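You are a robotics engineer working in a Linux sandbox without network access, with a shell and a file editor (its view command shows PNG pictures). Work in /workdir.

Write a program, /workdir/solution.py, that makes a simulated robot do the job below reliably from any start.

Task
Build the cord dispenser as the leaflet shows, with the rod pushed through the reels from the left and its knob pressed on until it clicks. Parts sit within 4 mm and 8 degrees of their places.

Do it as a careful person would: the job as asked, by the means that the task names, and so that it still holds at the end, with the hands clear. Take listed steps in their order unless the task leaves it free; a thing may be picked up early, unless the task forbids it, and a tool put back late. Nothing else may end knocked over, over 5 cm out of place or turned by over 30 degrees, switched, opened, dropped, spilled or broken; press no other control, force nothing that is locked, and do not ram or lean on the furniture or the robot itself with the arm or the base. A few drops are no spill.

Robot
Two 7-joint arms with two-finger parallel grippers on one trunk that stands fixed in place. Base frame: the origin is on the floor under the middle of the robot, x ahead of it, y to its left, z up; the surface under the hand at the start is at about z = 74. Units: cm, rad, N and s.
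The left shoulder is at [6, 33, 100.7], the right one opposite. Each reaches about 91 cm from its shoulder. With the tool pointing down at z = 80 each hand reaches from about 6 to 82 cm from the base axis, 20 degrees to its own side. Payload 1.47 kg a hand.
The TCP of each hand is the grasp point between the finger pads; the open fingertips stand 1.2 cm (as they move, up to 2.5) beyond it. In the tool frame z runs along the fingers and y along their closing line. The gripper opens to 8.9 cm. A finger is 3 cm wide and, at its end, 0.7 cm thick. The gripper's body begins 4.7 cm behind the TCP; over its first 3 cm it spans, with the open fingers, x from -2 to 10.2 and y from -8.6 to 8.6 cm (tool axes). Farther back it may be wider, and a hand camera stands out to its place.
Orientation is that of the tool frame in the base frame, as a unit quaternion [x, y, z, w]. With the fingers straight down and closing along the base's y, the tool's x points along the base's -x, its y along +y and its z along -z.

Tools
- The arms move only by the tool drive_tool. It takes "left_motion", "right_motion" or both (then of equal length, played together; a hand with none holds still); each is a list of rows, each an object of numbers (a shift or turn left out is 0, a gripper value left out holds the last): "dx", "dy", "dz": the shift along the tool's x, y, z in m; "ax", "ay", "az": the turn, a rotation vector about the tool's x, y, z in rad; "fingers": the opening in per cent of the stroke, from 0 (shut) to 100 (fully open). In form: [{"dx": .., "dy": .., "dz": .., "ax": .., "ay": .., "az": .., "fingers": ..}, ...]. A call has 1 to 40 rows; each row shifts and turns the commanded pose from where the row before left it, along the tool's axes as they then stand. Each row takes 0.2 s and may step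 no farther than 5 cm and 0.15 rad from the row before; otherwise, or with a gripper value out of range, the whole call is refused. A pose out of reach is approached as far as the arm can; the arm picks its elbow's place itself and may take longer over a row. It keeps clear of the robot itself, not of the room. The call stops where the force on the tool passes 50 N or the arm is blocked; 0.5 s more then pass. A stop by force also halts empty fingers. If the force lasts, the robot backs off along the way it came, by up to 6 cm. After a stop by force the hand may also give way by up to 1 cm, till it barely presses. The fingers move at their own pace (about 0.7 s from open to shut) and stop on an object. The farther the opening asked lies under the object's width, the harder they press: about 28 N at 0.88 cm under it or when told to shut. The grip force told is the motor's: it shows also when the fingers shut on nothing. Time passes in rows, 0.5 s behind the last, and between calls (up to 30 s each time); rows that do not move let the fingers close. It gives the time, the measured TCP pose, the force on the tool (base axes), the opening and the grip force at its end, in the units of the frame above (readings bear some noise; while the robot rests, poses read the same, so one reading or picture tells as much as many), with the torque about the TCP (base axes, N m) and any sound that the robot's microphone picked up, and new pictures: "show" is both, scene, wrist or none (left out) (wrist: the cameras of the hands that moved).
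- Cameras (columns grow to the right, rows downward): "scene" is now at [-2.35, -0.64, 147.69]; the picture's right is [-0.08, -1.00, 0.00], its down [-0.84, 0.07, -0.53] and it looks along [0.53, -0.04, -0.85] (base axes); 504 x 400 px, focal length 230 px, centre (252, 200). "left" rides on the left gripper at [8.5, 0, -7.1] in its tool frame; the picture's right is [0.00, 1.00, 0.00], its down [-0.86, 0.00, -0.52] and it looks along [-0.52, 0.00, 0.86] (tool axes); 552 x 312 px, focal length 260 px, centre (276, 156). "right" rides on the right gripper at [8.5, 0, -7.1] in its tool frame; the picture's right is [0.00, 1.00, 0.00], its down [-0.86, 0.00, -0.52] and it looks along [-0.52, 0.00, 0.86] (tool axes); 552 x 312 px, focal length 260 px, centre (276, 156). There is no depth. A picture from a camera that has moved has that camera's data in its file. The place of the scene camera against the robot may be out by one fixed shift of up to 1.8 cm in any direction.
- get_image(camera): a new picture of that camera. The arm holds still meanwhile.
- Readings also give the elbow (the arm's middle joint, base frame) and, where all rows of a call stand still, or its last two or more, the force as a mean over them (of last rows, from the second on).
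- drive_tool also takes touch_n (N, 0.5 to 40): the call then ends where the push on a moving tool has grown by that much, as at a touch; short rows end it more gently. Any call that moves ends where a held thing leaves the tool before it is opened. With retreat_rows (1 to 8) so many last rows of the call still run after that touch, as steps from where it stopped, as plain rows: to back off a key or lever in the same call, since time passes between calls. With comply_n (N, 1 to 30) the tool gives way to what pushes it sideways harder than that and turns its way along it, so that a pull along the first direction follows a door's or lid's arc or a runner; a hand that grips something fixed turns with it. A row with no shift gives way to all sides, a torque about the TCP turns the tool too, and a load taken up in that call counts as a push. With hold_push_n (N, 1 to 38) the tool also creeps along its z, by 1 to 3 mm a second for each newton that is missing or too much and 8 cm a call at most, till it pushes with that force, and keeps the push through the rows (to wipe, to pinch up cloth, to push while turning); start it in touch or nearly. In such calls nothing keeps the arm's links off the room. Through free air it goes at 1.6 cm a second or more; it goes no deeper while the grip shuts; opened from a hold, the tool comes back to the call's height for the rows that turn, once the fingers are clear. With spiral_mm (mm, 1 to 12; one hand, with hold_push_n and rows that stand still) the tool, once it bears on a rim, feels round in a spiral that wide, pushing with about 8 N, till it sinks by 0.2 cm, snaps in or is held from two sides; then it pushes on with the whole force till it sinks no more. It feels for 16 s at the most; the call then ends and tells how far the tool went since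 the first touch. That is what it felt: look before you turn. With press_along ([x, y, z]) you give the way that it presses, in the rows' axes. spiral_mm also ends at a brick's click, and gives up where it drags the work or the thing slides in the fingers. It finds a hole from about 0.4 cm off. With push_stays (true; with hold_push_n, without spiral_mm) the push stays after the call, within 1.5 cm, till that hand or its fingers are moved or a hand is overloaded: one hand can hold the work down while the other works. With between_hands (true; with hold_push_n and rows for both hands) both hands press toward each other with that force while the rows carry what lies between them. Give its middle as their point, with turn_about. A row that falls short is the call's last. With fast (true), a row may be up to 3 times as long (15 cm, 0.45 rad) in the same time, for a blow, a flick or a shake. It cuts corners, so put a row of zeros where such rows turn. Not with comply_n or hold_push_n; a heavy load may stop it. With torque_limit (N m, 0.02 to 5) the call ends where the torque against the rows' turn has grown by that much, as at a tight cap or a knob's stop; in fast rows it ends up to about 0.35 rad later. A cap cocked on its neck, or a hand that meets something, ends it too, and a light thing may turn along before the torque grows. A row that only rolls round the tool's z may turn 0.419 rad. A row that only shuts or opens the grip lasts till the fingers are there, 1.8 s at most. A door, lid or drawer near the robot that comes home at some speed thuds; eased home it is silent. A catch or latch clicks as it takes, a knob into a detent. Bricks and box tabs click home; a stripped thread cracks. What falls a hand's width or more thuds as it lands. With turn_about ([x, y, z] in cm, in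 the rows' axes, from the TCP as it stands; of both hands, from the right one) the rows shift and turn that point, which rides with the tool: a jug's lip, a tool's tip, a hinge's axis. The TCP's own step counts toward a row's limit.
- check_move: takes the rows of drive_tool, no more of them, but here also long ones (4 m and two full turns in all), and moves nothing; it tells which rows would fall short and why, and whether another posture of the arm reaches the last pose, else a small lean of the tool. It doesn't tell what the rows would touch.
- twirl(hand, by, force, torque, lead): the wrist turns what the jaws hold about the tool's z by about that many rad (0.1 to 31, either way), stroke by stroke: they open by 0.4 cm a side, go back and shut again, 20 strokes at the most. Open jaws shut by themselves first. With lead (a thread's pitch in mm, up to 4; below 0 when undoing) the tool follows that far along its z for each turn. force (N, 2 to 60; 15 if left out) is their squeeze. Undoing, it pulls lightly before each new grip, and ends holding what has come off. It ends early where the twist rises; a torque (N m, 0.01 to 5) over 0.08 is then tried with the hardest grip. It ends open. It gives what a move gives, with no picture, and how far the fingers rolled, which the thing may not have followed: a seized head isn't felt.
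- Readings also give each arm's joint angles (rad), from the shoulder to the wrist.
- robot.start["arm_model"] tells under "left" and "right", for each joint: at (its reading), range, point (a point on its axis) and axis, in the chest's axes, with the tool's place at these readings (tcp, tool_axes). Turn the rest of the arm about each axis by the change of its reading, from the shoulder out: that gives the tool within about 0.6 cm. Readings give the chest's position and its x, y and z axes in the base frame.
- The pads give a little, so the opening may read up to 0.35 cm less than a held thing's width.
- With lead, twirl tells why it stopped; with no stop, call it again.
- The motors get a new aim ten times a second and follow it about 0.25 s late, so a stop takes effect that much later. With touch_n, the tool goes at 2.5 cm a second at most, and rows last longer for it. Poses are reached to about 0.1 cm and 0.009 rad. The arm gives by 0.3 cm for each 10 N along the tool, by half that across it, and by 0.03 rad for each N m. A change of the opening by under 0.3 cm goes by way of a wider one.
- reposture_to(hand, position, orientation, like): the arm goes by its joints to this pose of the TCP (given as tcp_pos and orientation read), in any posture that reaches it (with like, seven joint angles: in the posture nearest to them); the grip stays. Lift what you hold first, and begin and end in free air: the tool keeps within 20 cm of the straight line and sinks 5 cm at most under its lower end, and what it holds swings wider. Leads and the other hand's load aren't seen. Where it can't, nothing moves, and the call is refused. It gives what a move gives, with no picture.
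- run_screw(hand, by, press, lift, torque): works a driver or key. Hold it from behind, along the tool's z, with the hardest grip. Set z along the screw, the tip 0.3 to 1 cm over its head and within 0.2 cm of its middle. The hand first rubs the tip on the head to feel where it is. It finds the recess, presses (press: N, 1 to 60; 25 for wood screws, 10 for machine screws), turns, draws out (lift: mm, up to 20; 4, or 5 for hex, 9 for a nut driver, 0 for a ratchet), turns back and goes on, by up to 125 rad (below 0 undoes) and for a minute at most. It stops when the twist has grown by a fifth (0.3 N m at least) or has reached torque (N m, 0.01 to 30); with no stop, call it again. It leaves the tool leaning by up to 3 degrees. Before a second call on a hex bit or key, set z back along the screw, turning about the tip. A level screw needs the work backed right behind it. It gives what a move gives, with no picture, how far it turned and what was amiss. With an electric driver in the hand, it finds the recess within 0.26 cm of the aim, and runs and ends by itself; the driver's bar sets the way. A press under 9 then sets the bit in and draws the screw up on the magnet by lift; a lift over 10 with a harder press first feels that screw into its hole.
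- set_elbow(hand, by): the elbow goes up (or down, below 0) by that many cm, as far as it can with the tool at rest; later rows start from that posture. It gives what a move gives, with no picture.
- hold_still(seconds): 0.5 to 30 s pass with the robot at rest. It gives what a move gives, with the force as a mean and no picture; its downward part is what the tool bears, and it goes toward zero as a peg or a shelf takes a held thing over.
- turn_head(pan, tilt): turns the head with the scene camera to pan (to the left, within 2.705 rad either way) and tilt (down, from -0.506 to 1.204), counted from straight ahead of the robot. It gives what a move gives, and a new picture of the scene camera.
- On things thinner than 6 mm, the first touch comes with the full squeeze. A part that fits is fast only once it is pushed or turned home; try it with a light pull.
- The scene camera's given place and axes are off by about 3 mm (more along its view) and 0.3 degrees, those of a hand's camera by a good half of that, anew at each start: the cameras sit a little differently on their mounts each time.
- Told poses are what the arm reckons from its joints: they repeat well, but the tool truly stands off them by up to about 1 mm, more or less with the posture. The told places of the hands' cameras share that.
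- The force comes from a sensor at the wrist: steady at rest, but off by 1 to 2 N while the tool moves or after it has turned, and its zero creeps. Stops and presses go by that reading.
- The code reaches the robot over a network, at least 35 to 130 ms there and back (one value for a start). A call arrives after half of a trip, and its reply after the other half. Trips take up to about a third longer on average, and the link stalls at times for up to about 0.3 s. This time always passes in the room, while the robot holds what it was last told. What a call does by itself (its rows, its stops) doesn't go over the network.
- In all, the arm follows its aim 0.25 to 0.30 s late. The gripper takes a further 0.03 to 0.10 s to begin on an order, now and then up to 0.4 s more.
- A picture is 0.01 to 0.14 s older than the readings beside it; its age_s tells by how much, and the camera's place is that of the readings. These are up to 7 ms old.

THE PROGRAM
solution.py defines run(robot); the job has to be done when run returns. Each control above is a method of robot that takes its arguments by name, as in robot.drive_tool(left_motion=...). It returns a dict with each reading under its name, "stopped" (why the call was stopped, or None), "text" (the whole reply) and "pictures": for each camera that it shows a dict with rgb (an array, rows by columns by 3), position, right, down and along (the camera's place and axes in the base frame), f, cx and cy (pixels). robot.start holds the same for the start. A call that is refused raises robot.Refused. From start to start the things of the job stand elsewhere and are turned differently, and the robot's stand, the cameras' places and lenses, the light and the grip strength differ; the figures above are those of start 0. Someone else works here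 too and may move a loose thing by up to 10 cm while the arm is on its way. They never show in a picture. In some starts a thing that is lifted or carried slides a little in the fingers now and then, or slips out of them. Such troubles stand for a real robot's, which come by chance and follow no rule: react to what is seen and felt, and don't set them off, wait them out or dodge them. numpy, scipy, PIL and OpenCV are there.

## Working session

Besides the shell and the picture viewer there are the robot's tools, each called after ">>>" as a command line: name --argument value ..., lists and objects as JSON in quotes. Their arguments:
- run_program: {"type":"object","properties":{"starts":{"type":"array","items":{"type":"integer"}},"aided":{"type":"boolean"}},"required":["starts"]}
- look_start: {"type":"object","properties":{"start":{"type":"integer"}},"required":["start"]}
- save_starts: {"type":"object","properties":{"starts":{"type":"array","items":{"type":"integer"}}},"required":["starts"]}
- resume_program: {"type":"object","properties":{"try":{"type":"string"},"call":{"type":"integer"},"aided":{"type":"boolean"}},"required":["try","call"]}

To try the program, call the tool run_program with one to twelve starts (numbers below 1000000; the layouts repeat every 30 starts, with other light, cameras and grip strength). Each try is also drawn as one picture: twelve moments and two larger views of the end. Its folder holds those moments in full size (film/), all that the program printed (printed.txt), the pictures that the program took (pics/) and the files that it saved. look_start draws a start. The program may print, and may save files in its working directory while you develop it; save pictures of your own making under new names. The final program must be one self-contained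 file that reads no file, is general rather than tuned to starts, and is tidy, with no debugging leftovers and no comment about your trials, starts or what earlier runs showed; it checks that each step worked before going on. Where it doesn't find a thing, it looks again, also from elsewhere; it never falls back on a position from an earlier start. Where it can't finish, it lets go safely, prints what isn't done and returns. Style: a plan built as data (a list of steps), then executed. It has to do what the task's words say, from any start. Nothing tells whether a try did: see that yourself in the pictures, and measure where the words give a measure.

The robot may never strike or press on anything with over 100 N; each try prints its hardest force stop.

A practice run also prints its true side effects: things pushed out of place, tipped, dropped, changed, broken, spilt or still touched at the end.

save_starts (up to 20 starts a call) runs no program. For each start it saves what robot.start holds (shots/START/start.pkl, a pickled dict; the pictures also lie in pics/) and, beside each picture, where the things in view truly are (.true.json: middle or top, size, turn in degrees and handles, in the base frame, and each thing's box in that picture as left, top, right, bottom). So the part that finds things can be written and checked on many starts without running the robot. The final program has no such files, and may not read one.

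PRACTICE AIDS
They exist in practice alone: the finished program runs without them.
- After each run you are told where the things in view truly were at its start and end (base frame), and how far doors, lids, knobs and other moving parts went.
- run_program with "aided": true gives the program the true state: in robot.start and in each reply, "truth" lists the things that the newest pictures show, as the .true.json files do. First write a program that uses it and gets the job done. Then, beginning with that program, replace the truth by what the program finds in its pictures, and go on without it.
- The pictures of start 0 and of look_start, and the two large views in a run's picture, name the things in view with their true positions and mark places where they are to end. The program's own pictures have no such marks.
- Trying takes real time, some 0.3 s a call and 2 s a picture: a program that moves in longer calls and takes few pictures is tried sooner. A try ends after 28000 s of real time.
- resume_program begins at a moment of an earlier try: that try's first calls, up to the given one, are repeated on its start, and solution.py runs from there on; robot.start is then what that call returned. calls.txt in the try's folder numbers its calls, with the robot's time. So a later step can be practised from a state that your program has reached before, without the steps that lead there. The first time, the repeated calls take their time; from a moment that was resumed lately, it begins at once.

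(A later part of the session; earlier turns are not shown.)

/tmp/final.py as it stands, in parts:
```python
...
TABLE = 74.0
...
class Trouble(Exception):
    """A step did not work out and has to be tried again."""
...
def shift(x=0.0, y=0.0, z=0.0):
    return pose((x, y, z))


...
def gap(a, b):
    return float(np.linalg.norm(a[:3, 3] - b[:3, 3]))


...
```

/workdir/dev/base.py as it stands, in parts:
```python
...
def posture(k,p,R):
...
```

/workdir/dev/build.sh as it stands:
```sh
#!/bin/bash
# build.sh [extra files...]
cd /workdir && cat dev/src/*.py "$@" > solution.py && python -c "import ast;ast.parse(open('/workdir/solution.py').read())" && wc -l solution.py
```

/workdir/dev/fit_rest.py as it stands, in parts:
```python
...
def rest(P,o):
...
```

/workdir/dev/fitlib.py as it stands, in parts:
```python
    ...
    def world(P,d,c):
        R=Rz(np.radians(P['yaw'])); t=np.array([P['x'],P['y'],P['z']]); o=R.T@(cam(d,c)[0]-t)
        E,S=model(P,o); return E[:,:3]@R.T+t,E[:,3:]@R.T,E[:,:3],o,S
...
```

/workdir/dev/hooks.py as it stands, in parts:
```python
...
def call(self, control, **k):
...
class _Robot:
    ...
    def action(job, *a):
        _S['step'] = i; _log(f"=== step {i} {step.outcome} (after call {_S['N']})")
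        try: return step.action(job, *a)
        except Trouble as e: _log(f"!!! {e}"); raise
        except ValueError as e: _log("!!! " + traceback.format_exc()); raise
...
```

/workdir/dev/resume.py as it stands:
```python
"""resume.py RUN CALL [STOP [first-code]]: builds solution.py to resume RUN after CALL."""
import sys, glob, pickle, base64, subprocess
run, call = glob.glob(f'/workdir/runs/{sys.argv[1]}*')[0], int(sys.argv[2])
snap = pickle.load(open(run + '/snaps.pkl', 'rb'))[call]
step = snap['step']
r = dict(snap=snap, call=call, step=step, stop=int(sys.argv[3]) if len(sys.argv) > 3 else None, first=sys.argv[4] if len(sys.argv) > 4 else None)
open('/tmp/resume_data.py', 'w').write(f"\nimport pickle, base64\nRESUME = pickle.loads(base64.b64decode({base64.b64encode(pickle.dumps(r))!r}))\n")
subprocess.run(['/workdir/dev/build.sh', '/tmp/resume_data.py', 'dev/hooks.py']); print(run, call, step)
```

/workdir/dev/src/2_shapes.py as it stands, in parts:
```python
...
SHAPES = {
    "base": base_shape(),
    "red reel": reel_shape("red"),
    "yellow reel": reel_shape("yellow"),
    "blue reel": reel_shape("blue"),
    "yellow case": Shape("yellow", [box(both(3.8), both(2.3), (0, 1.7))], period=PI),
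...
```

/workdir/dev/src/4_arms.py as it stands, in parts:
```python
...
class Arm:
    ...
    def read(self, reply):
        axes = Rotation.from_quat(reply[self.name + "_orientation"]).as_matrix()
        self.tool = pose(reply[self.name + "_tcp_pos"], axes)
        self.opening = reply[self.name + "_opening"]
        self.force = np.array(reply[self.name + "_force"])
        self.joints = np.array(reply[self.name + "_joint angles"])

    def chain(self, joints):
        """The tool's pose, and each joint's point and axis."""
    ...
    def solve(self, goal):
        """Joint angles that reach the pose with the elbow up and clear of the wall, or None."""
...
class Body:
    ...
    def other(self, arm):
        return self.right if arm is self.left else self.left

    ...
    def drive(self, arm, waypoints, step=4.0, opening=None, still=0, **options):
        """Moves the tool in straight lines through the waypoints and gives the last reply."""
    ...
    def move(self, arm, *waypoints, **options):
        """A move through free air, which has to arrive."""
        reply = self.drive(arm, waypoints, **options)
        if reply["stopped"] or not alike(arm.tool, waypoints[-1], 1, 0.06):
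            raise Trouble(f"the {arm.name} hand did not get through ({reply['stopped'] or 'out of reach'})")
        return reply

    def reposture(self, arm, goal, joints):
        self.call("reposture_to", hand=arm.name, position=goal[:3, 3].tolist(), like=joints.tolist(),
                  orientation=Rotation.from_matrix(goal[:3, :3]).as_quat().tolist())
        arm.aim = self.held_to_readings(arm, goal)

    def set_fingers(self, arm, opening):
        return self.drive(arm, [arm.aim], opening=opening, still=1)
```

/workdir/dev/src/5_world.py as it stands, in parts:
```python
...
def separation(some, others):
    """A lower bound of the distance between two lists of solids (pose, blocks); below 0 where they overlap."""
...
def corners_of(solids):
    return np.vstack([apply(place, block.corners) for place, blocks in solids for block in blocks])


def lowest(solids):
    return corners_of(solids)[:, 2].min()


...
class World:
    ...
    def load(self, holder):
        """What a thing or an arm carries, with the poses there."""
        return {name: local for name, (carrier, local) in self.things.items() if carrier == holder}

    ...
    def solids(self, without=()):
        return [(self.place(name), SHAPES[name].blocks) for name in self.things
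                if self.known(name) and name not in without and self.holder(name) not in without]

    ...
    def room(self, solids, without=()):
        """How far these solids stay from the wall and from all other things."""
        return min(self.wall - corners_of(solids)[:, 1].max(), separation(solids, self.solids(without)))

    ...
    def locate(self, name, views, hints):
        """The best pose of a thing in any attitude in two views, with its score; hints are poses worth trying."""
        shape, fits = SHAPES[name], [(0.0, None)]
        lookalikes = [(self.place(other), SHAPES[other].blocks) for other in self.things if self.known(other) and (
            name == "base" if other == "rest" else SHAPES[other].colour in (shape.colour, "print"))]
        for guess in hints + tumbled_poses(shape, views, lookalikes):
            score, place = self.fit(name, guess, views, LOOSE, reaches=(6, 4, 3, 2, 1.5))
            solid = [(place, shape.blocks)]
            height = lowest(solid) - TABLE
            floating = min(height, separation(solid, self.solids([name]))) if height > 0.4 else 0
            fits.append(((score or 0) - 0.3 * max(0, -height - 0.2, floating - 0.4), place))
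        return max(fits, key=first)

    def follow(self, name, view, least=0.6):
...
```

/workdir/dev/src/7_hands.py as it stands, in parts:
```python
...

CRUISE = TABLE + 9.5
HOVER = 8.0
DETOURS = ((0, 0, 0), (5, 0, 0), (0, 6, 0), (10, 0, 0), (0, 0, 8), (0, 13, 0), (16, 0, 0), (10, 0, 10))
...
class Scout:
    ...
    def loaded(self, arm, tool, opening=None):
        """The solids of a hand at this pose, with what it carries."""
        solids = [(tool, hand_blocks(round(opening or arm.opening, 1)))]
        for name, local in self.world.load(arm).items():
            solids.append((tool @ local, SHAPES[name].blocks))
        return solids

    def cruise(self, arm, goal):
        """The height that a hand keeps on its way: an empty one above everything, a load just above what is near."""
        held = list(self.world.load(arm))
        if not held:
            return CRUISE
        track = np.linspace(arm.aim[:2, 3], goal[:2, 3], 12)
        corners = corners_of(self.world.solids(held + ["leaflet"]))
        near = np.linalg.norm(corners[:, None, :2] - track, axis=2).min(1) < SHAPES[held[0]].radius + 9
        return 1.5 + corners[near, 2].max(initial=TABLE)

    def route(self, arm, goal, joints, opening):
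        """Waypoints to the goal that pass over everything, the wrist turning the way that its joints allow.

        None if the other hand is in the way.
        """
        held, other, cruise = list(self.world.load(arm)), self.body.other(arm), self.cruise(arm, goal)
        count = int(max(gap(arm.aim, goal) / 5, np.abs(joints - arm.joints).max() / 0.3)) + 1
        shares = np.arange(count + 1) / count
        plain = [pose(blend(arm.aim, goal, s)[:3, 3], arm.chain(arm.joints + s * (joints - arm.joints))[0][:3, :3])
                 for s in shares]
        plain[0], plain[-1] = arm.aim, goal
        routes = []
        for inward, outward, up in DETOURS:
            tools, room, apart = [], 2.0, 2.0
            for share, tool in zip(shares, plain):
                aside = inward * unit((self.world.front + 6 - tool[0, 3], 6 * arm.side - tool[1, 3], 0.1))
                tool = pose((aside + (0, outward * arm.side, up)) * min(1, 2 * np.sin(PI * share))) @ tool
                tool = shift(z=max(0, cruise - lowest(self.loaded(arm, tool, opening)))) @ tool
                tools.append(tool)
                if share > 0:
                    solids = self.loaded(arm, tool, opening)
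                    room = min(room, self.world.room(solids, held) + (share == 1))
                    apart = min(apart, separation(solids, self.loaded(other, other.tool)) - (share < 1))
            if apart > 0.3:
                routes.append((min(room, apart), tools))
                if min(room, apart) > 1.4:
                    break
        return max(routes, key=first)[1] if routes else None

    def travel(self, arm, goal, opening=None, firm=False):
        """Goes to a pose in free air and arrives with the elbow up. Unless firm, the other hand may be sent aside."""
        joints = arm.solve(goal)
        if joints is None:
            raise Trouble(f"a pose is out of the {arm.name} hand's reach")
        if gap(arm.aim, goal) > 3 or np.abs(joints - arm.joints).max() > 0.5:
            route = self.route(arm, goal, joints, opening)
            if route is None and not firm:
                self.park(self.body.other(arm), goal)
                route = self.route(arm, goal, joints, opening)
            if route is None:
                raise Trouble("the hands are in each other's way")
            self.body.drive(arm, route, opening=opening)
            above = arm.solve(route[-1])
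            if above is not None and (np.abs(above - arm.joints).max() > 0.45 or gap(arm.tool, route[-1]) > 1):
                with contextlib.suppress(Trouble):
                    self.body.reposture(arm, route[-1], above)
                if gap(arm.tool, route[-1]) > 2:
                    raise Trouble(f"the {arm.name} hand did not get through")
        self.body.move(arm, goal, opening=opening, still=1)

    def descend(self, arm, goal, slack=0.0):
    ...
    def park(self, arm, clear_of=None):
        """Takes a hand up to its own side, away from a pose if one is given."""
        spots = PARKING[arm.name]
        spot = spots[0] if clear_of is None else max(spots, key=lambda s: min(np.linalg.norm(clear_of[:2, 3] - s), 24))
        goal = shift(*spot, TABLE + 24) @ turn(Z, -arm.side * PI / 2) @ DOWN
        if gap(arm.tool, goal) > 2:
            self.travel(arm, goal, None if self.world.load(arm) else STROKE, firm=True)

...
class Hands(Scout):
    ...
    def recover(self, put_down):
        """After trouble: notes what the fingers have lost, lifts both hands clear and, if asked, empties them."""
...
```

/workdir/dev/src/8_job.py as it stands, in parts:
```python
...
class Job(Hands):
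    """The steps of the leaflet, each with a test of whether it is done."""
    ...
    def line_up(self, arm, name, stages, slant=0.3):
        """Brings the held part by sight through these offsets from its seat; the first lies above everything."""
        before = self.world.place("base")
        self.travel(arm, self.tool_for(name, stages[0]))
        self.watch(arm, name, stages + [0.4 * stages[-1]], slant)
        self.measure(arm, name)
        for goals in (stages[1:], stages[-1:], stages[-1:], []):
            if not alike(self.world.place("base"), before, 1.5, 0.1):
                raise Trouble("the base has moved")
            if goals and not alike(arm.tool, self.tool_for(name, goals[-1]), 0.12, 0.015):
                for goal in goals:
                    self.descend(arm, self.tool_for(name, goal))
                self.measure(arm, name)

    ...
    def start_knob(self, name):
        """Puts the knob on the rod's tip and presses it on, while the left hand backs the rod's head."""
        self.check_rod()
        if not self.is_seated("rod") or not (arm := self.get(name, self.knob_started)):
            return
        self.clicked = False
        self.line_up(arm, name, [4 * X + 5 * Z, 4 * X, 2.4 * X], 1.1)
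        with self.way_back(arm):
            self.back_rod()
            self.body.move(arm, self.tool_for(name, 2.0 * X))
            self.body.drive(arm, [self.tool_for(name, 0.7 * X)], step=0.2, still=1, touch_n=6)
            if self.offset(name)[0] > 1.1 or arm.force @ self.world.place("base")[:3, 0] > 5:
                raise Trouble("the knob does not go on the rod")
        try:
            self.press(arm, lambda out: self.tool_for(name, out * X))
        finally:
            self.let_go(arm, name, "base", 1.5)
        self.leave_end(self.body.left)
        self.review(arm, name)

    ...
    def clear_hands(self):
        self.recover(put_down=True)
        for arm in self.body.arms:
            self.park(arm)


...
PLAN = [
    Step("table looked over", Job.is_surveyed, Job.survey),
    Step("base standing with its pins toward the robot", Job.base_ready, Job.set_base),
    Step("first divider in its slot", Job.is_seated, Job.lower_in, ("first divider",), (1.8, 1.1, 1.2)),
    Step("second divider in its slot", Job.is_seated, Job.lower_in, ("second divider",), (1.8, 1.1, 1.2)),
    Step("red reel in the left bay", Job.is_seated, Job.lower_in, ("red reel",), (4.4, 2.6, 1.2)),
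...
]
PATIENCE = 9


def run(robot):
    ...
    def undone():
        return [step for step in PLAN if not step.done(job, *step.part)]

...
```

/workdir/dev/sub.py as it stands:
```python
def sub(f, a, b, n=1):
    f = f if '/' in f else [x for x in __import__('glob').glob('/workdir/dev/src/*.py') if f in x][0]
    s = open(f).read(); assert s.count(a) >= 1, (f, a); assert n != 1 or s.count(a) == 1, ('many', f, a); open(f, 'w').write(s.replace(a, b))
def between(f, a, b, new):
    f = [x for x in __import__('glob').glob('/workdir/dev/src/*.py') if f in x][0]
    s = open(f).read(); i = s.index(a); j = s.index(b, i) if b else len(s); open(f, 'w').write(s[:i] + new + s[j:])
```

```bash
cd /workdir; cat > /tmp/p.py <<'E'
exec(open('/workdir/dev/sub.py').read())
between('7_hands', '    def cruise(self, arm, goal):', '    def route(self', '''    def levels(self, arm, goal):
        """The heights that a hand may keep on its way: above everything if empty, else just above what is near.

        The knob rolls far if it falls, so it stays close over the table where there is room.
        """
        held = list(self.world.load(arm))
        if not held:
            return [CRUISE]
        track = np.linspace(arm.aim[:2, 3], goal[:2, 3], 12)
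        corners = corners_of(self.world.solids(held + ["leaflet"]))
        near = np.linalg.norm(corners[:, None, :2] - track, axis=2).min(1) < SHAPES[held[0]].radius + 9
        return [SKIM] * ("knob" in held) + [1.5 + corners[near, 2].max(initial=TABLE)]

''')
sub('7_hands', 'CRUISE = TABLE + 9.5\n', 'CRUISE, SKIM = TABLE + 9.5, TABLE + 3.4\n')
sub('7_hands', '''        held, other, cruise = list(self.world.load(arm)), self.body.other(arm), self.cruise(arm, goal)
        count = int(max(gap(arm.aim, goal) / 5, np.abs(joints - arm.joints).max() / 0.3)) + 1
''', '''        held, other, levels = list(self.world.load(arm)), self.body.other(arm), self.levels(arm, goal)
        count = int(len(levels) * max(gap(arm.aim, goal) / 5, np.abs(joints - arm.joints).max() / 0.3)) + 1
''')
sub('7_hands', '        for inward, outward, up in DETOURS:\n', '        for level, (inward, outward, up) in itertools.product(levels, DETOURS):\n')
sub('7_hands', 'max(0, cruise - lowest(', 'max(0, level - lowest(')
sub('7_hands', '''            above = arm.solve(route[-1])
            if above is not None and (np.abs(above - arm.joints).max() > 0.45 or gap(arm.tool, route[-1]) > 1):
                with contextlib.suppress(Trouble):
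                    self.body.reposture(arm, route[-1], above)
                if gap(arm.tool, route[-1]) > 2:
                    raise Trouble(f"the {arm.name} hand did not get through")
        self.body.move(arm, goal, opening=opening, still=1)
''', '''            self.straighten(arm, route[-1])
        self.body.move(arm, goal, opening=opening, still=1)

    def straighten(self, arm, tool):
        """Brings an arm that has fallen short of a pose, or has let its elbow sink there, into the usual posture."""
        joints = arm.solve(tool)

        def astray():
            return joints is not None and (np.abs(joints - arm.joints).max() > 0.45 or gap(arm.tool, tool) > 1)

        if astray() and self.world.load(arm):
            with contextlib.suppress(Trouble):
                self.body.set_elbow(arm, joints)
        if astray():
            tool = shift(z=max(0, CRUISE - 1 - lowest(self.loaded(arm, tool)))) @ tool
            self.body.drive(arm, [shift(z=max(0, tool[2, 3] - arm.aim[2, 3])) @ arm.aim])
            with contextlib.suppress(Trouble):
                self.body.reposture(arm, tool, joints)
            if gap(arm.tool, tool) > 2:
                raise Trouble(f"the {arm.name} hand did not get through")
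''')
sub('4_arms', '''    def set_fingers(self''', '''    def set_elbow(self, arm, joints):
        """Raises the elbow to where these joint angles have it, with the tool at rest."""
        self.call("set_elbow", hand=arm.name, by=float(arm.chain(joints)[1][3, 2] - arm.chain(arm.joints)[1][3, 2]))

    def set_fingers(self''')
sub('8_job', '[4 * X + 5 * Z, 4 * X, 2.4 * X]', '[5 * X, 2.4 * X]')
sub('8_job', 'the first lies above everything."""', 'the first lies clear of the base."""')
sub('5_world', '''            height = lowest(solid) - TABLE
            floating = min(height, separation(solid, self.solids([name]))) if height > 0.4 else 0
            fits.append(((score or 0) - 0.3 * max(0, -height - 0.2, floating - 0.4), place))
''', '''            height = lowest(solid) - TABLE
            floating = min(height, separation(solid, self.solids([name]))) if height > 0.4 else 0
            buried = -separation(solid, self.solids([name, "rod"])) if name != "rod" else 0
            fits.append(((score or 0) - 0.3 * max(0, -height - 0.2, floating - 0.4, buried - 0.4), place))
''')
E
cp -r dev/src /tmp/src_032; python /tmp/p.py; cat dev/hooks.py
```

```text
# ======================= development hooks
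import time, pickle, sys, traceback
np.set_printoptions(precision=2, suppress=True, linewidth=200)
_LOG = open('dev.log', 'w'); _S = dict(n=0, job=None, truth={}, t=0, pic=0, views=[], calls=[], raw=[])
_NM = {'base': 'dispenser base', 'red reel': 'red cord reel', 'yellow reel': 'yellow cord reel', 'blue reel': 'blue cord reel', 'comb': 'cord comb',
       'rest': 'parts rest', 'knob': 'rod knob', 'rod': 'reel rod', 'first divider': 'divider', 'second divider': 'divider',
       'yellow case': 'yellow sample case', 'green case': 'green sample case'}
def _log(*a):
    print(*a, file=_LOG, flush=True)
def _err(name, place):
    ts = [t for t in _S['truth'] if t['name'] == _NM.get(name)]
    if not ts: return ''
    m = apply(place, SHAPES[name].middle); e = min((m - t['centre'] for t in ts), key=np.linalg.norm)
    return f' err{e}'
_call = Body.call
def call(self, control, **k):
    t0 = time.time(); r = _call(self, control, **k); _S['n'] += 1
    if r.get('pictures') and 'truth' in r: _S['truth'] = r['truth']
    h = k.get('hand') or k.get('camera') or ('left' if 'left_motion' in k else 'right')
    rows = k.get(h + '_motion', [])
    opts = {a: b for a, b in k.items() if 'motion' not in a and a not in ('position', 'orientation', 'like', 'hand')}
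    if h == 'scene': h = 'left'
    arm = self.left if h == 'left' else self.right
    _log(f"#{_S['N']} t{r['time_s']:.1f} {control[:5]} {h[0]} n{len(rows)} {opts} p{arm.tool[:3,3]} F{arm.force} o{arm.opening} g{r[h+'_grasp_force']} q3={arm.joints[2]:.2f} q7={arm.joints[6]:.2f}",
         'STOP ' + r['stopped'][:(600 if 'spiral_mm' in k else 90)].replace('stopped in ', '').replace('the force on the tool changed by as much as was', 'touch') if r['stopped'] else '', {a: b for a, b in r.items() if 'went' in a or 'mean' in a and h in a} if 'hold_push_n' in k or k.get('touch_n', 0) > 9 else '', [l for l in r['text'].split('\n') if any(w in l for w in ('sound', 'click', 'thud', 'heard'))] or '')
    _S['calls'].append((control, opts, {a: b for a, b in r.items() if a != 'pictures'}))
    return r
Body.call = call
_fit = World.fit
def fit(self, name, guess, views, *a, **k):
    s, p = _fit(self, name, guess, views, *a, **k)
    if _S.get('holding'): _S['hf'].append((s, p))
    else:
        for view in views: view.fits.append((name, s, p, view.camera))
    if not _S.get('searching') and not _S.get('holding') and not _S.get('quiet') and (name == _S.get('part') or name == 'base' or (s or 0) < 0.5):
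        _log(f"    fit {name} {'None' if s is None else round(s, 2)} moved {p[:3,3]-guess[:3,3]} rot {np.degrees(guess[:3,:3] @ turn_between(guess, p))}{_err(name, p)}")
    return s, p
World.fit = fit
_search = World.search
def search(self, name, view, *a, **k):
    _S['searching'] = True; r = _search(self, name, view, *a, **k); _S['searching'] = False
    if r[0] > 0.4: _log(f"    search {name} {r[0]:.2f} at {r[1][:3,3]}{_err(name, r[1])}")
    return r
World.search = search
def _flush():
    for n, v in _S['views']:
        im = cv2.resize(v.rgb, None, fx=2, fy=2, interpolation=cv2.INTER_CUBIC); best = {}
        for name, s, p, cam in v.fits:
            if (s or 0) >= best.get(name, (-1,))[0]: best[name] = (s or 0, v.camera @ inverse(cam) @ p)
        for name, (s, p) in best.items():
            rows = visible_edges(SHAPES[name], p, v, [(q, SHAPES[o].blocks) for o, (t, q) in best.items() if o != name and t > 0.45])
            for x, y in (v.project(apply(p, rows[:, :3])) + 0.5) * 2: im[int(y) - 1:int(y) + 1, int(x) - 1:int(x) + 1] = (0, 255, 0) if s > 0.45 else (255, 0, 255)
        im = np.ascontiguousarray(im[::-1, ::-1]); cv2.putText(im, str(n), (5, 25), 0, 0.9, (255, 0, 0), 2)
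        cv2.imwrite(f'ov_{n:03d}.jpg', im[..., ::-1], [cv2.IMWRITE_JPEG_QUALITY, 88])
    _S['views'] = []
_view = World.view
def view(self, arm, picture):
    v = _view(self, arm, picture); v.fits = []; _S['pic'] += 1; _S['views'].append((_S['pic'], v)); _log(f"  view {_S['pic']} {arm.name}")
    _S['raw'].append(dict(n=_S['pic'], arm=arm.name, picture=dict(picture), mount=arm.mount, arms={a.name: (a.tool, a.opening) for a in self.body.arms}, truth=_S['truth'], wall=self.wall,
                          grip={k: tuple(g) for k, g in _S['job'].grip.items()},
                          things={k: (h.name if isinstance(h, Arm) else h, l) for k, (h, l) in self.things.items()}))
    if len(_S['views']) > 3:
        keep = _S['views'][-2:]; _S['views'] = _S['views'][:-2]; _flush(); _S['views'] = keep
    return v
World.view = view
_held = Hands.check_held
def check_held(self, arm, name, views):
    before = self.world.things[name][1]; _S['holding'] = True; _S['hf'] = fits = []
    try: _held(self, arm, name, views)
    finally:
        _S['holding'] = False; now = self.world.things[name][1]; place = self.world.place(name); m = SHAPES[name].middle
        s = [f[0] or 0 for f in fits if alike(f[1], place, 1e-6, 1e-6)] or [f[0] or 0 for f in fits[:1]]
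        for view in views: view.fits = [f for f in view.fits if f[0] != name] + [(name, (s or [0])[0], place, view.camera)]
        nom = inverse(self.grip[name].tool)
        _log(f"    held{len(views)} {name} {np.round(s[:1], 2)} first {(fits[0][0] or 0) if fits else -1:.2f} n{len(fits)} moved {apply(now, m) - apply(before, m)} nominal+ {apply(now, m) - apply(nom, m)} rot {np.degrees(nom[:3,:3] @ turn_between(nom, now))}{_err(name, place)}")
Hands.check_held = check_held
_offset = Job.offset
def offset(self, name):
    o = _offset(self, name); seat = self.world.place('base') @ PARTS[name].seat
    _log(f"    offset {name} {o} rot {np.degrees(PARTS[name].seat[:3,:3] @ turn_between(seat, self.world.place(name)))}"); return o
Job.offset = offset
def _trace(cls, fn):
    f = getattr(cls, fn)
    def g(self, *a, **k):
        t0 = time.process_time(); _log(f"> {fn}", *[x for x in a if isinstance(x, str)])
        if fn == 'fetch': _S['part'] = a[0]
        try: r = f(self, *a, **k)
        finally: pass
        if fn == 'choose_way' and r: _log(f"  way {r.picker.name}->{r.fitter and r.fitter.name} z{(self.world.place(a[0]) @ r.likeness @ r.pick.tool)[:3,2]} w{r.pick.width} o{r.opening:.1f} cpu {time.process_time()-t0:.1f}")
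        return r
    setattr(cls, fn, g)
for _fn in ('fetch', 'choose_way', 'pick', 'pass_on', 'let_go', 'recover', 'put_down', 'drag_free'): _trace(Hands, _fn)
for _fn in ('line_up', 'review', 'watch'): _trace(Job, _fn)
_trace(Scout, 'hunt')
def _quiet(cls, fn, report):
    f = getattr(cls, fn)
    def g(self, *a, **k):
        was = _S.get('quiet'); _S['quiet'] = True; _S['best'] = {}
        try: r = f(self, *a, **k)
        finally: _S['quiet'] = was
        report(self, r, *a); return r
    setattr(cls, fn, g)
def _rep_nearby(w, r, name, view):
    if name == _S.get('part') or name == 'base' or (r[0] or 0) < 0.5:
        _log(f"    fit {name} {'None' if r[0] is None else round(r[0], 2)} moved {r[1][:3,3]-w.place(name)[:3,3]}{_err(name, r[1])}")
_quiet(World, 'nearby', _rep_nearby)
_review = Job.review
def review(self, arm, name):
    views = Job.base_views
    def bv(self, arm):
        r = views(self, arm); _S['quiet'] = True; _S['rv'] = r; return r
    Job.base_views = bv; _S['rv'] = []
    try: _review(self, arm, name)
    finally:
        Job.base_views = views; _S['quiet'] = False
        sc = sorted([round(f[1] or 0, 2) for v in _S['rv'][:1] for f in v.fits if f[0] == name], reverse=True)[:3]
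        if self.world.known(name): _log(f"    reviewed {name} {sc} off {_offset(self, name)}{_err(name, self.world.place(name))}")
        else: _log(f"    reviewed {name} {sc} gone")
Job.review = review
_locate = World.locate
def locate(self, name, views, hints):
    t0 = time.process_time(); _S['searching'] = True; s, p = _locate(self, name, views, hints); _S['searching'] = False
    for v in views: v.fits = [f for f in v.fits if f[0] != name] + ([(name, s, p, v.camera)] if p is not None else [])
    _log(f"    locate {name} {s:.2f}", '' if p is None else f"at {apply(p, SHAPES[name].middle)} up {p[2,:3]}{_err(name, p)}", f"cpu {time.process_time()-t0:.1f}"); return s, p
World.locate = locate
_cw = Hands.choose_way
_init = Job.__init__
def init(self, robot):
    _S['job'] = self; _init(self, robot)
Job.__init__ = init
def _snap():
    j = _S['job']; w = j.world
    return dict(things={k: (h.name if isinstance(h, Arm) else h, l) for k, (h, l) in w.things.items()}, wall=w.wall, fallen=set(w.fallen), last_seen=dict(w.last_seen),
                grip={k: tuple(g) for k, g in j.grip.items()}, arms={a.name: (a.aim, a.mount) for a in j.body.arms}, start=_S['start'], step=_S.get('step'),
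                front=w.front, clicked=j.clicked, missed={k: list(v) for k, v in j.missed.items()}, way={k: [x.name if isinstance(x, Arm) else tuple(x) if isinstance(x, Grip) else x for x in v] for k, v in j.way.items()})
class _Robot:
    def __init__(self, robot): self._r = robot; self.start = robot.start; self.Refused = robot.Refused
    def __getattr__(self, name):
        f = getattr(self._r, name)
        def g(**k):
            _S['snaps'][_S['N']] = _snap(); _S['N'] += 1; r = f(**k)
            if r.get('pictures') and 'truth' in r: _S['truth'] = r['truth']
            return r
        return g
def _stepper(i, step):
    def action(job, *a):
        _S['step'] = i; _log(f"=== step {i} {step.outcome} (after call {_S['N']})")
        try: return step.action(job, *a)
        except Trouble as e: _log(f"!!! {e}"); raise
        except ValueError as e: _log("!!! " + traceback.format_exc()); raise
    return step._replace(action=action)
PLAN = [_stepper(i, step) for i, step in enumerate(PLAN)]
RESUME = globals().get('RESUME')
_run = run
def run(robot):
    global PLAN
    t0 = time.time(); _S['truth'] = robot.start.get('truth', []); _S['N'] = 0; _S['snaps'] = {}; robot = _Robot(robot)
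    _S['start'] = {k: v for k, v in robot.start.items() if k not in ('pictures', 'truth')}
    if RESUME:
        snap = RESUME['snap']; robot.start = {**snap['start'], **robot.start}; _S['start'] = snap['start']; _S['N'] = RESUME['call']
        PLAN = PLAN[:RESUME.get('stop')]
        def restore(self, robot):
            _S['job'] = self; _init(self, robot); arms = {a.name: a for a in self.body.arms}; w = self.world
            w.things = {k: (arms.get(h, h), np.array(l)) for k, (h, l) in snap['things'].items()}; w.wall, w.fallen, w.last_seen = snap['wall'], snap['fallen'], snap['last_seen']
            self.grip = {k: Grip(*g) for k, g in snap['grip'].items()}
            for a in self.body.arms: a.aim, a.mount = snap['arms'][a.name]
            self.surveyed, w.front, self.clicked = True, snap.get('front', 36), snap.get('clicked', False)
            self.missed.update(snap['missed'] if isinstance(snap.get('missed'), dict) else {})
            self.way = {k: Way(*[arms[x] if isinstance(x, str) else Grip(*x) if isinstance(x, tuple) else x for x in v]) for k, v in snap.get('way', {}).items()}
            if RESUME.get('first'): exec(RESUME['first'], globals(), dict(self=self, job=self))
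        Job.__init__ = restore
    try: _run(robot)
    except Exception: _log(traceback.format_exc()); raise
    finally:
        _S['snaps'][_S['N']] = _snap()
        _flush(); pickle.dump(_S['raw'], open('views.pkl', 'wb')); pickle.dump(_S['calls'], open('calls.pkl', 'wb')); pickle.dump(_S['snaps'], open('snaps.pkl', 'wb'))
        print('calls', _S['N'], 'views', _S['pic'], 'real', round(time.time() - t0), 'cpu', round(time.process_time()))
_gleam = gleam_swing
def gleam_swing(*a):
    s = _gleam(*a); _log(f"    gleam {np.degrees(s):.1f}", [t.get('tilt') for t in _S['truth'] if t['name'] == 'reel rod']); return s
```

```bash
cd /workdir; cat > /tmp/p.py <<'E'
exec(open('/workdir/dev/sub.py').read())
sub('7_hands', '''            tool = shift(z=max(0, CRUISE - 1 - lowest(self.loaded(arm, tool)))) @ tool
            self.body.drive(arm, [shift(z=max(0, tool[2, 3] - arm.aim[2, 3])) @ arm.aim])
''', '''            if (rise := CRUISE - lowest(self.loaded(arm, tool))) > 1:
                tool = shift(z=rise) @ tool
                self.body.drive(arm, [shift(z=rise) @ arm.aim])
''')
sub('8_job', '''        for arm in self.body.arms:
            self.park(arm)
''', '''        for arm in sorted(self.body.arms, key=lambda arm: arm.tool[2, 3]):
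            self.park(arm)
''')
s = open('/workdir/dev/src/8_job.py').read()
s = s[:s.index('def run(robot):')] + '''def undone(job, plan):
    return [step for step in plan if not step.done(job, *step.part)]


def carry_out(job, plan):
    """Always works on the first step that is not done, so that it goes back where something came undone."""
    tries = collections.Counter()
    while (steps := undone(job, plan)) and tries[steps[0]] < PATIENCE:
        step = steps[0]
        tries[step] += 1
        try:
            step.action(job, *step.part, *step.details)
        except SETBACKS as trouble:
            print(f"Trouble on the way to '{step.outcome}': {trouble}.")
            with contextlib.suppress(*SETBACKS):
                job.recover(put_down=tries[step] % 3 == 0)


def run(robot):
    job = Job(robot)
    carry_out(job, PLAN)
    if undone(job, PLAN):
        carry_out(job, PLAN[-1:])
        print("Not done:", "; ".join(step.outcome for step in undone(job, PLAN)))
'''
s = s.replace('PATIENCE = 9\n', 'PATIENCE = 9\nSETBACKS = (Trouble, ValueError, cv2.error)\n')
open('/workdir/dev/src/8_job.py', 'w').write(s)
E
python /tmp/p.py; ls dev/src; grep -n "step 9" runs/032_start63/dev.log runs/032_start1/dev.log; python dev/resume.py 032_start63 $(grep "=== step 9" runs/032_start63/dev.log | head -1 | sed 's/.*call //;s/)//') 11
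```

```text
1_geometry.py
2_shapes.py
3_vision.py
4_arms.py
5_world.py
6_grips.py
7_hands.py
8_job.py
runs/032_start63/dev.log:400:=== step 9 knob on the rod (after call 219)
runs/032_start1/dev.log:428:=== step 9 knob on the rod (after call 233)
2294 solution.py
/workdir/runs/032_start63 219 9
```

>>> resume_program --try "032_start63" --call 219 --aided true

```text
start 63: the program ran to its end; ended at 422 s after 38 calls; force stops 0; side effects: none; picture: runs/033_start63/film.png
truly, at the start (base frame, cm): dispenser base middle [44.2, -3.2, 77.1], turned -92.0 degrees; divider middle [39.1, 23.6, 76.6], turned -88.0 degrees; divider middle [39.3, 16.6, 76.6], turned -88.0 degrees; red cord reel middle [39.4, -28.5, 75.5], turned 61.0 degrees; yellow cord reel middle [57.9, -18.4, 75.5], turned 24.0 degrees; blue cord reel middle [36.1, -18.0, 75.5], turned 56.0 degrees; reel rod middle [45.1, 21.4, 76.7], turned 2.0 degrees; cord comb middle [30.6, 20.3, 75.5], turned -95.0 degrees; rod knob middle [50.1, -20.1, 75.1], turned -11.0 degrees; parts rest middle [41.4, 20.1, 75.4], turned -88.0 degrees; yellow sample case middle [45.0, -37.5, 74.8], turned -6.0 degrees; green sample case middle [57.0, -44.5, 74.8], turned 5.0 degrees; brown mailer left inner wall middle [43.7, -48.6, 74.1], turned to 0.0 degrees (shut 90.0, open 0.0); leaflet middle [75.9, 6.9, 87.3], turned -87.0 degrees; brown mailer left wall top middle [43.7, -52.0, 74.1], turned to 0.0 degrees (shut 90.0, open 0.0)
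truly, at the end (base frame, cm): dispenser base middle [44.2, -3.3, 77.1], turned -92.0 degrees; divider middle [45.5, -1.3, 77.4], turned -92.0 degrees; divider middle [45.3, -5.5, 77.4], turned -92.0 degrees; red cord reel middle [45.5, 0.6, 78.7], turned 178.0 degrees; yellow cord reel middle [45.4, -3.6, 78.7], turned 178.0 degrees; blue cord reel middle [45.2, -7.8, 78.7], turned -2.0 degrees; reel rod middle [45.4, -3.1, 78.9], turned -2.0 degrees; cord comb middle [30.6, 20.3, 75.5], turned -95.0 degrees; rod knob middle [45.1, -11.6, 78.9], turned -2.0 degrees; parts rest middle [41.4, 20.1, 75.4], turned -88.0 degrees; yellow sample case middle [45.0, -37.5, 74.8], turned -6.0 degrees; leaflet middle [75.9, 6.9, 87.3], turned -87.0 degrees; green sample case middle [57.0, -44.5, 74.8], turned 5.0 degrees; brown mailer left inner wall middle [43.7, -48.6, 74.1], turned to 0.0 degrees (shut 90.0, open 0.0); brown mailer left wall top middle [43.7, -52.0, 74.1], turned to 0.0 degrees (shut 90.0, open 0.0); brown mailer left outer wall middle [43.7, -55.5, 74.1], turned to -0.0 degrees (shut 90.0, open 0.0)
truly, parts that move: brown mailer left inner wall turns from 90 (shut) to 0 (open) degrees: 0 at the start, 0 to 0 on the way, 0 at the end; brown mailer left wall top turns from 90 (shut) to 0 (open) degrees: 0 at the start, 0 to 0 on the way, 0 at the end; brown mailer left outer wall turns from 90 (shut) to 0 (open) degrees: -0 at the start, -0 to -0 on the way, -0 at the end; brown mailer left front ear turns from 90 (shut) to 0 (open) degrees: -0 at the start, -0 to -0 on the way, -0 at the end; brown mailer left back ear turns from 90 (shut) to 0 (open) degrees: 0 at the start, 0 to 0 on the way, 0 at the end
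calls 257 views 10 real 83 cpu 9
```

```bash
cd /workdir; cut -c1-190 runs/033_start63/dev.log | head -90
```

```text
=== step 9 knob on the rod (after call 219)
#220 t353.4 drive l n2 {} p[45.66  5.66 85.42] F[0.  0.1 0.4] o4.4 g0.0 q3=-0.31 q7=2.07   
> review rod
  view 1 left
  view 2 right
    fit base 0.69 moved [-0.   -0.01  0.01] err[ 0.04 -0.03  0.05]
    fit base 0.64 moved [ 0.03  0.16 -0.03] rot [-0.05  0.04 -0.18] err[0.07 0.13 0.02]
    offset rod [-0.2   0.01 -0.04] rot [ 0.   -0.09 -0.12]
    reviewed rod [0.81, 0.81, 0.38] off [-0.2   0.   -0.01] err[ 0.01  0.03 -0.03]
> fetch knob
> choose_way knob
  way right->right z[-0.41 -0.11 -0.91] w2.2 o4.4 cpu 0.3
> pick knob
#223 t359.2 drive r n15 {} p[ 53.59 -19.2   86.29] F[ 0.2 -1.1 -1.3] o4.35 g0.2 q3=0.44 q7=0.16   
#224 t360.2 drive r n2 {} p[ 53.58 -19.15  84.48] F[ 0.2 -1.  -1.3] o4.35 g0.2 q3=0.43 q7=0.17   
  view 3 right
    fit knob 0.91 moved [-0.07  0.08 -0.01] err[-0.12 -0.   -0.09]
#226 t361.4 drive r n1 {} p[ 52.67 -19.35  82.7 ] F[ 0.1 -1.1 -1.7] o4.35 g0.1 q3=0.46 q7=0.18   
#227 t364.8 drive r n14 {'touch_n': 5} p[ 50.26 -19.98  77.19] F[0.1 0.2 0.3] o4.35 g0.0 q3=0.44 q7=0.20   
  view 4 right
    fit knob 0.92 moved [-0.14 -0.06 -0.03] rot [0.02 0.01 0.  ] err[-0.25 -0.07 -0.13]
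#229 t366.3 drive r n2 {} p[ 50.26 -19.97  77.2 ] F[0.3 0.2 0.3] o2.16 g24.2 q3=0.44 q7=0.20   
#230 t367.7 drive r n4 {} p[ 50.21 -20.01  79.72] F[-0.4  0.2  0.2] o2.16 g23.8 q3=0.45 q7=0.19   
> line_up knob
#231 t372.6 drive r n21 {} p[ 44.9  -18.91  79.85] F[ 1.  -0.1  2.6] o2.16 g23.8 q3=1.18 q7=-2.17   
#232 t374.3 set_e r n0 {'by': 10.60826141466923} p[ 44.91 -18.97  79.81] F[0.6 0.1 2.7] o2.16 g23.9 q3=0.46 q7=-2.69   
#233 t375.3 drive r n2 {} p[ 44.87 -18.97  79.1 ] F[ 0.8 -0.1  2.7] o2.16 g24.0 q3=0.46 q7=-2.70   
> watch knob
#234 t384.4 drive l n40 {} p[38.23 -4.49 89.02] F[-2.9 -0.5 -2.4] o8.88 g0.1 q3=0.08 q7=-1.72   
#235 t386.2 drive l n6 {} p[37.08 -6.09 89.65] F[-4.1 -1.1 -3.9] o8.88 g0.0 q3=0.11 q7=-2.33   
#236 t387.2 drive l n2 {} p[37.08 -6.09 89.66] F[-4.5 -0.8 -4.1] o8.88 g0.1 q3=0.11 q7=-2.33   
  view 5 right
  view 6 left
    fit base 0.6 moved [-0.04  0.19  0.03] err[-0.    0.16  0.08]
    fit base 0.72 moved [ 0.15 -0.1   0.01] rot [-0.03 -0.07 -0.2 ] err[0.14 0.06 0.08]
    held2 knob [0.8] first 0.80 n91 moved [-0.03 -0.01 -0.05] nominal+ [-0.03 -0.01 -0.05] rot [ 0.79  1.81 -0.43] err[-0.08  0.07 -0.07]
#239 t392.4 drive r n7 {'touch_n': 5} p[ 44.94 -16.06  79.24] F[ 0.1 -0.3  0. ] o2.16 g24.4 q3=0.50 q7=-2.69   
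  view 7 right
  view 8 left
    fit base 0.64 moved [ 0.   -0.04  0.02] err[-0.    0.12  0.1 ]
    fit base 0.71 moved [ 0.15 -0.05 -0.  ] rot [-0.04 -0.07 -0.22] err[0.14 0.07 0.09]
    held2 knob [0.76] first 0.76 n1 moved [ 0.02 -0.01 -0.02] nominal+ [-0.01 -0.02 -0.07] rot [ 0.92  1.37 -0.45] err[-0.07  0.06 -0.07]
#242 t402.7 drive l n40 {} p[44.61  6.49 85.8 ] F[1.  0.3 1. ] o0.0 g19.6 q3=-0.23 q7=1.48   
#243 t404.6 drive l n6 {} p[45.7   8.42 85.19] F[ 0.5 -0.1  0. ] o0.0 g18.8 q3=-0.28 q7=2.04   
#244 t405.6 drive l n2 {} p[45.68  8.42 85.2 ] F[0.1 0.1 0.1] o0.0 g19.4 q3=-0.28 q7=2.04   
#245 t408.4 drive l n11 {'touch_n': 5} p[45.62  8.42 80.13] F[-0.2 -0.2  0.1] o0.0 g19.8 q3=-0.26 q7=2.00   
#246 t409.9 drive l n4 {'touch_n': 10} p[45.67  7.26 80.22] F[ 0.1 -0.1  0. ] o0.0 g19.5 q3=-0.25 q7=2.02  {} 
#247 t410.7 drive r n1 {} p[ 44.98 -15.73  79.2 ] F[-0.3 -0.3  0.2] o2.16 g24.0 q3=0.51 q7=-2.69   
#248 t412.9 drive r n8 {'touch_n': 6} p[ 45.02 -14.4   79.14] F[-0.2  0.2  0.1] o2.16 g24.1 q3=0.53 q7=-2.70   
    offset knob [ 0.66  0.03 -0.04] rot [-0.08 -0.1  -0.12]
#249 t414.2 drive r n3 {'touch_n': 20} p[ 45.02 -14.2   79.14] F[0.3 0.  0.1] o2.16 g23.7 q3=0.53 q7=-2.70  {} 
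#250 t415.6 drive r n4 {'touch_n': 20} p[ 45.03 -13.83  79.14] F[ 0.1 -0.7 -0.1] o2.16 g24.2 q3=0.53 q7=-2.70  {} 
#251 t416.8 drive r n3 {'touch_n': 20} p[ 45.1  -13.74  79.14] F[-0.4 -3.9  0. ] o2.16 g23.5 q3=0.53 q7=-2.70  {} 
#252 t418.2 drive r n4 {'touch_n': 20} p[ 45.14 -13.52  79.14] F[-1.2 -7.2  1.8] o2.16 g23.9 q3=0.54 q7=-2.70  {} ['heard: snap']
> let_go knob base
#253 t419.4 drive r n2 {} p[ 45.12 -13.17  79.16] F[ 0.6 -2.8  1. ] o3.71 g0.0 q3=0.54 q7=-2.70   
#254 t421.0 drive r n5 {} p[ 45.08 -13.06  87.08] F[0. 0. 0.] o3.71 g0.2 q3=0.57 q7=-2.51   
#255 t422.2 drive l n3 {} p[45.75  8.44 88.28] F[ 0.7 -0.3  0.4] o0.0 g19.2 q3=-0.28 q7=2.06   
> review knob
  view 9 right
  view 10 left
    fit base 0.55 moved [-0.03  0.26 -0.03] err[-0.04  0.08  0.06]
    fit base 0.64 moved [ 0.09 -0.16 -0.04] rot [ 0.03 -0.1   0.77] err[ 0.05 -0.08  0.03]
    offset knob [-0.22  0.13 -0.06] rot [-0.01 -0.4  -0.17]
    reviewed knob [0.52, 0.44, 0.37] off [ 0.13  0.02 -0.03] err[-0.1   0.11 -0.07]
```

```bash
cd /workdir; for f in runs/032_start*/dev.log; do echo "$(basename $(dirname $f)) $(grep -A6 '> watch knob' $f | grep '^#' | tail -1 | cut -c1-120)"; done; echo; cat > /tmp/ff.py <<'E'
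import re,glob,numpy as np
out=[]
for f in sorted(glob.glob('runs/03[12]*_start*/dev.log')):
    for l in open(f):
        m=re.match(r'#\d+ .*\{\} p\[(.*?)\] F\[(.*?)\]',l)
        if m:
            F=np.array(m.group(2).split(),float)
            if np.linalg.norm(F)>5: out.append((round(np.linalg.norm(F),1),f[5:16],l[:110].strip()))
for o in sorted(out)[-25:]: print(*o)
print(len(out))
E
python /tmp/ff.py
```

```text
032_start0 #257 t424.2 drive l n2 {} p[46.54 -6.68 89.57] F[-0.1  0.4  0. ] o8.87 g0.0 q3=-0.02 q7=-2.56   
032_start1 #252 t431.1 drive l n2 {} p[46.03 -2.95 89.65] F[2.6 1.5 2.1] o8.88 g0.2 q3=0.00 q7=-2.60   
032_start19 #270 t449.3 drive l n2 {} p[ 37.48 -13.9   89.65] F[-0.4  5.3 -0.8] o8.87 g0.1 q3=-0.01 q7=-2.21   
032_start26 #246 t431.9 drive l n2 {} p[41.41 -3.66 89.85] F[ 2.4 -1.8 -1.7] o8.84 g0.1 q3=0.21 q7=-2.46   
032_start29 #232 t402.5 drive l n2 {} p[38.19 -3.17 89.97] F[-0.7 -1.3  0.1] o8.84 g0.1 q3=0.00 q7=-2.36   
032_start3 
032_start36 #252 t420.8 drive l n2 {} p[40.06  8.99 89.72] F[-0.4  2.1 -1.3] o8.9 g0.0 q3=-0.38 q7=-2.61   
032_start37 #256 t431.9 drive l n2 {} p[43.97 -2.69 89.54] F[-0.1 -0.6  1. ] o8.88 g0.0 q3=0.41 q7=-2.50   
032_start39 #247 t412.8 drive l n2 {} p[47.3   0.4  89.65] F[-0.7  0.4 -0.6] o8.89 g0.1 q3=0.40 q7=-2.65   
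032_start43 #299 t504.7 drive l n2 {} p[54.64 -0.43 91.52] F[-0.3  0.6 -0.7] o8.89 g0.1 q3=-0.03 q7=2.26   
032_start63 #236 t388.9 drive l n2 {} p[37.08 -6.09 89.68] F[-4.5 -1.2 -4.1] o8.88 g0.0 q3=0.10 q7=-2.33   
032_start64 #232 t392.4 drive l n2 {} p[39.93  1.07 89.58] F[ 0.4 -0.5  0.2] o8.88 g0.0 q3=0.05 q7=-2.68   

5.2 032_start63 #178 t292.1 drive r n2 {} p[33.33 -1.93 93.7 ] F[-2.   2.9  3.8] o8.88 g0.0 q3=0.12 q7=-2.51
5.3 032_start19 #269 t448.3 repos l n0 {} p[ 37.5  -13.91  89.69] F[-0.5  5.3 -0.4] o8.87 g0.1 q3=-0.01 q7=-2.21
5.4 032_start19 #270 t449.3 drive l n2 {} p[ 37.48 -13.9   89.65] F[-0.4  5.3 -0.8] o8.87 g0.1 q3=-0.01 q7=-2.21
5.5 031_start61 #79 t124.3 drive r n1 {} p[ 37.92 -18.62  82.44] F[-2.2  2.4 -4.4] o7.8 g0.1 q3=-0.23 q7=-0.07
5.6 031_start53 #12 t29.4 repos l n0 {} p[47.92  3.47 85.59] F[ 4.1  1.6 -3.5] o8.88 g0.0 q3=0.01 q7=1.02
5.6 031_start53 #251 t408.2 drive l n6 {} p[41.12 -1.51 89.57] F[-3.3 -2.4  3.8] o8.83 g0.0 q3=0.10 q7=-2.49
5.6 031_start53 #252 t409.2 drive l n2 {} p[41.13 -1.5  89.65] F[-3.3 -2.4  3.8] o8.83 g0.1 q3=0.10 q7=-2.49
5.6 031_start61 #76 t122.3 drive r n22 {} p[ 37.84 -18.56  85.11] F[-2.5  2.5 -4.3] o7.8 g0.1 q3=-0.22 q7=-0.05
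5.6 031_start61 #77 t123.3 drive r n2 {} p[ 37.88 -18.52  84.48] F[-2.4  2.6 -4.3] o7.8 g0.1 q3=-0.22 q7=-0.05
5.6 032_start63 #8 t21.8 drive l n40 {} p[39.85 16.49 89.1 ] F[3.8 1.5 3.9] o7.87 g0.0 q3=-0.26 q7=1.38
5.7 031_start53 #13 t30.4 drive l n2 {} p[48.02  3.45 85.6 ] F[ 4.2  1.7 -3.4] o8.88 g0.0 q3=0.00 q7=1.02
5.7 031_start61 #194 t314.9 drive r n40 {} p[43.28 -0.48 93.09] F[ 2.7 -2.8  4.2] o8.88 g0.0 q3=0.43 q7=-2.09
5.7 032_start19 #268 t446.7 drive l n6 {} p[ 37.5  -13.83  89.65] F[-0.6  5.5 -1.2] o8.87 g0.0 q3=0.65 q7=-2.04
5.7 032_start63 #19 t44.7 drive r n40 {} p[ 41.86 -23.18  93.29] F[ 1.9 -3.6 -4. ] o8.88 g0.1 q3=0.08 q7=0.73
5.8 032_start63 #235 t387.9 drive l n6 {} p[37.06 -6.11 89.69] F[-3.9 -1.4 -4. ] o8.88 g0.2 q3=0.10 q7=-2.34
5.9 031_start53 #11 t27.8 drive l n29 {} p[47.96  3.46 85.69] F[ 4.3  1.8 -3.6] o8.88 g0.1 q3=-0.65 q7=0.83
5.9 031_start53 #15 t31.6 drive l n1 {} p[47.84  3.13 83.64] F[ 4.5  1.9 -3.3] o8.88 g0.1 q3=0.01 q7=1.03
6.0 032_start63 #59 t96.6 drive r n1 {} p[ 39.4  -28.53  82.45] F[ 2.7 -2.7 -4.6] o7.81 g0.1 q3=0.20 q7=0.61
6.1 031_start61 #34 t64.2 drive r n40 {} p[ 50.71 -20.27  93.31] F[-2.5  2.9 -4.7] o8.88 g0.2 q3=-0.75 q7=0.72
6.2 032_start63 #236 t388.9 drive l n2 {} p[37.08 -6.09 89.68] F[-4.5 -1.2 -4.1] o8.88 g0.0 q3=0.10 q7=-2.33
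6.2 032_start63 #56 t94.3 drive r n13 {} p[ 39.3  -28.68  85.11] F[ 2.8 -2.8 -4.8] o7.81 g0.0 q3=0.19 q7=0.59
6.2 032_start63 #57 t95.3 drive r n2 {} p[ 39.27 -28.63  84.48] F[ 2.7 -2.8 -4.8] o7.81 g0.1 q3=0.20 q7=0.60
7.7 031_start61 #195 t316.7 drive r n6 {} p[41.92  1.47 93.67] F[ 3.7 -3.6  5.7] o8.88 g0.1 q3=0.42 q7=-2.68
7.8 031_start61 #196 t317.7 drive r n2 {} p[41.92  1.47 93.66] F[ 3.6 -3.7  5.8] o8.88 g0.0 q3=0.42 q7=-2.68
9.8 032_start43 #273 t453.1 drive r n1 {} p[ 44.87 -10.78  78.89] F[-1.3 -0.2  9.7] o0.0 g21.7 q3=-0.36 q7=2.45
25
```

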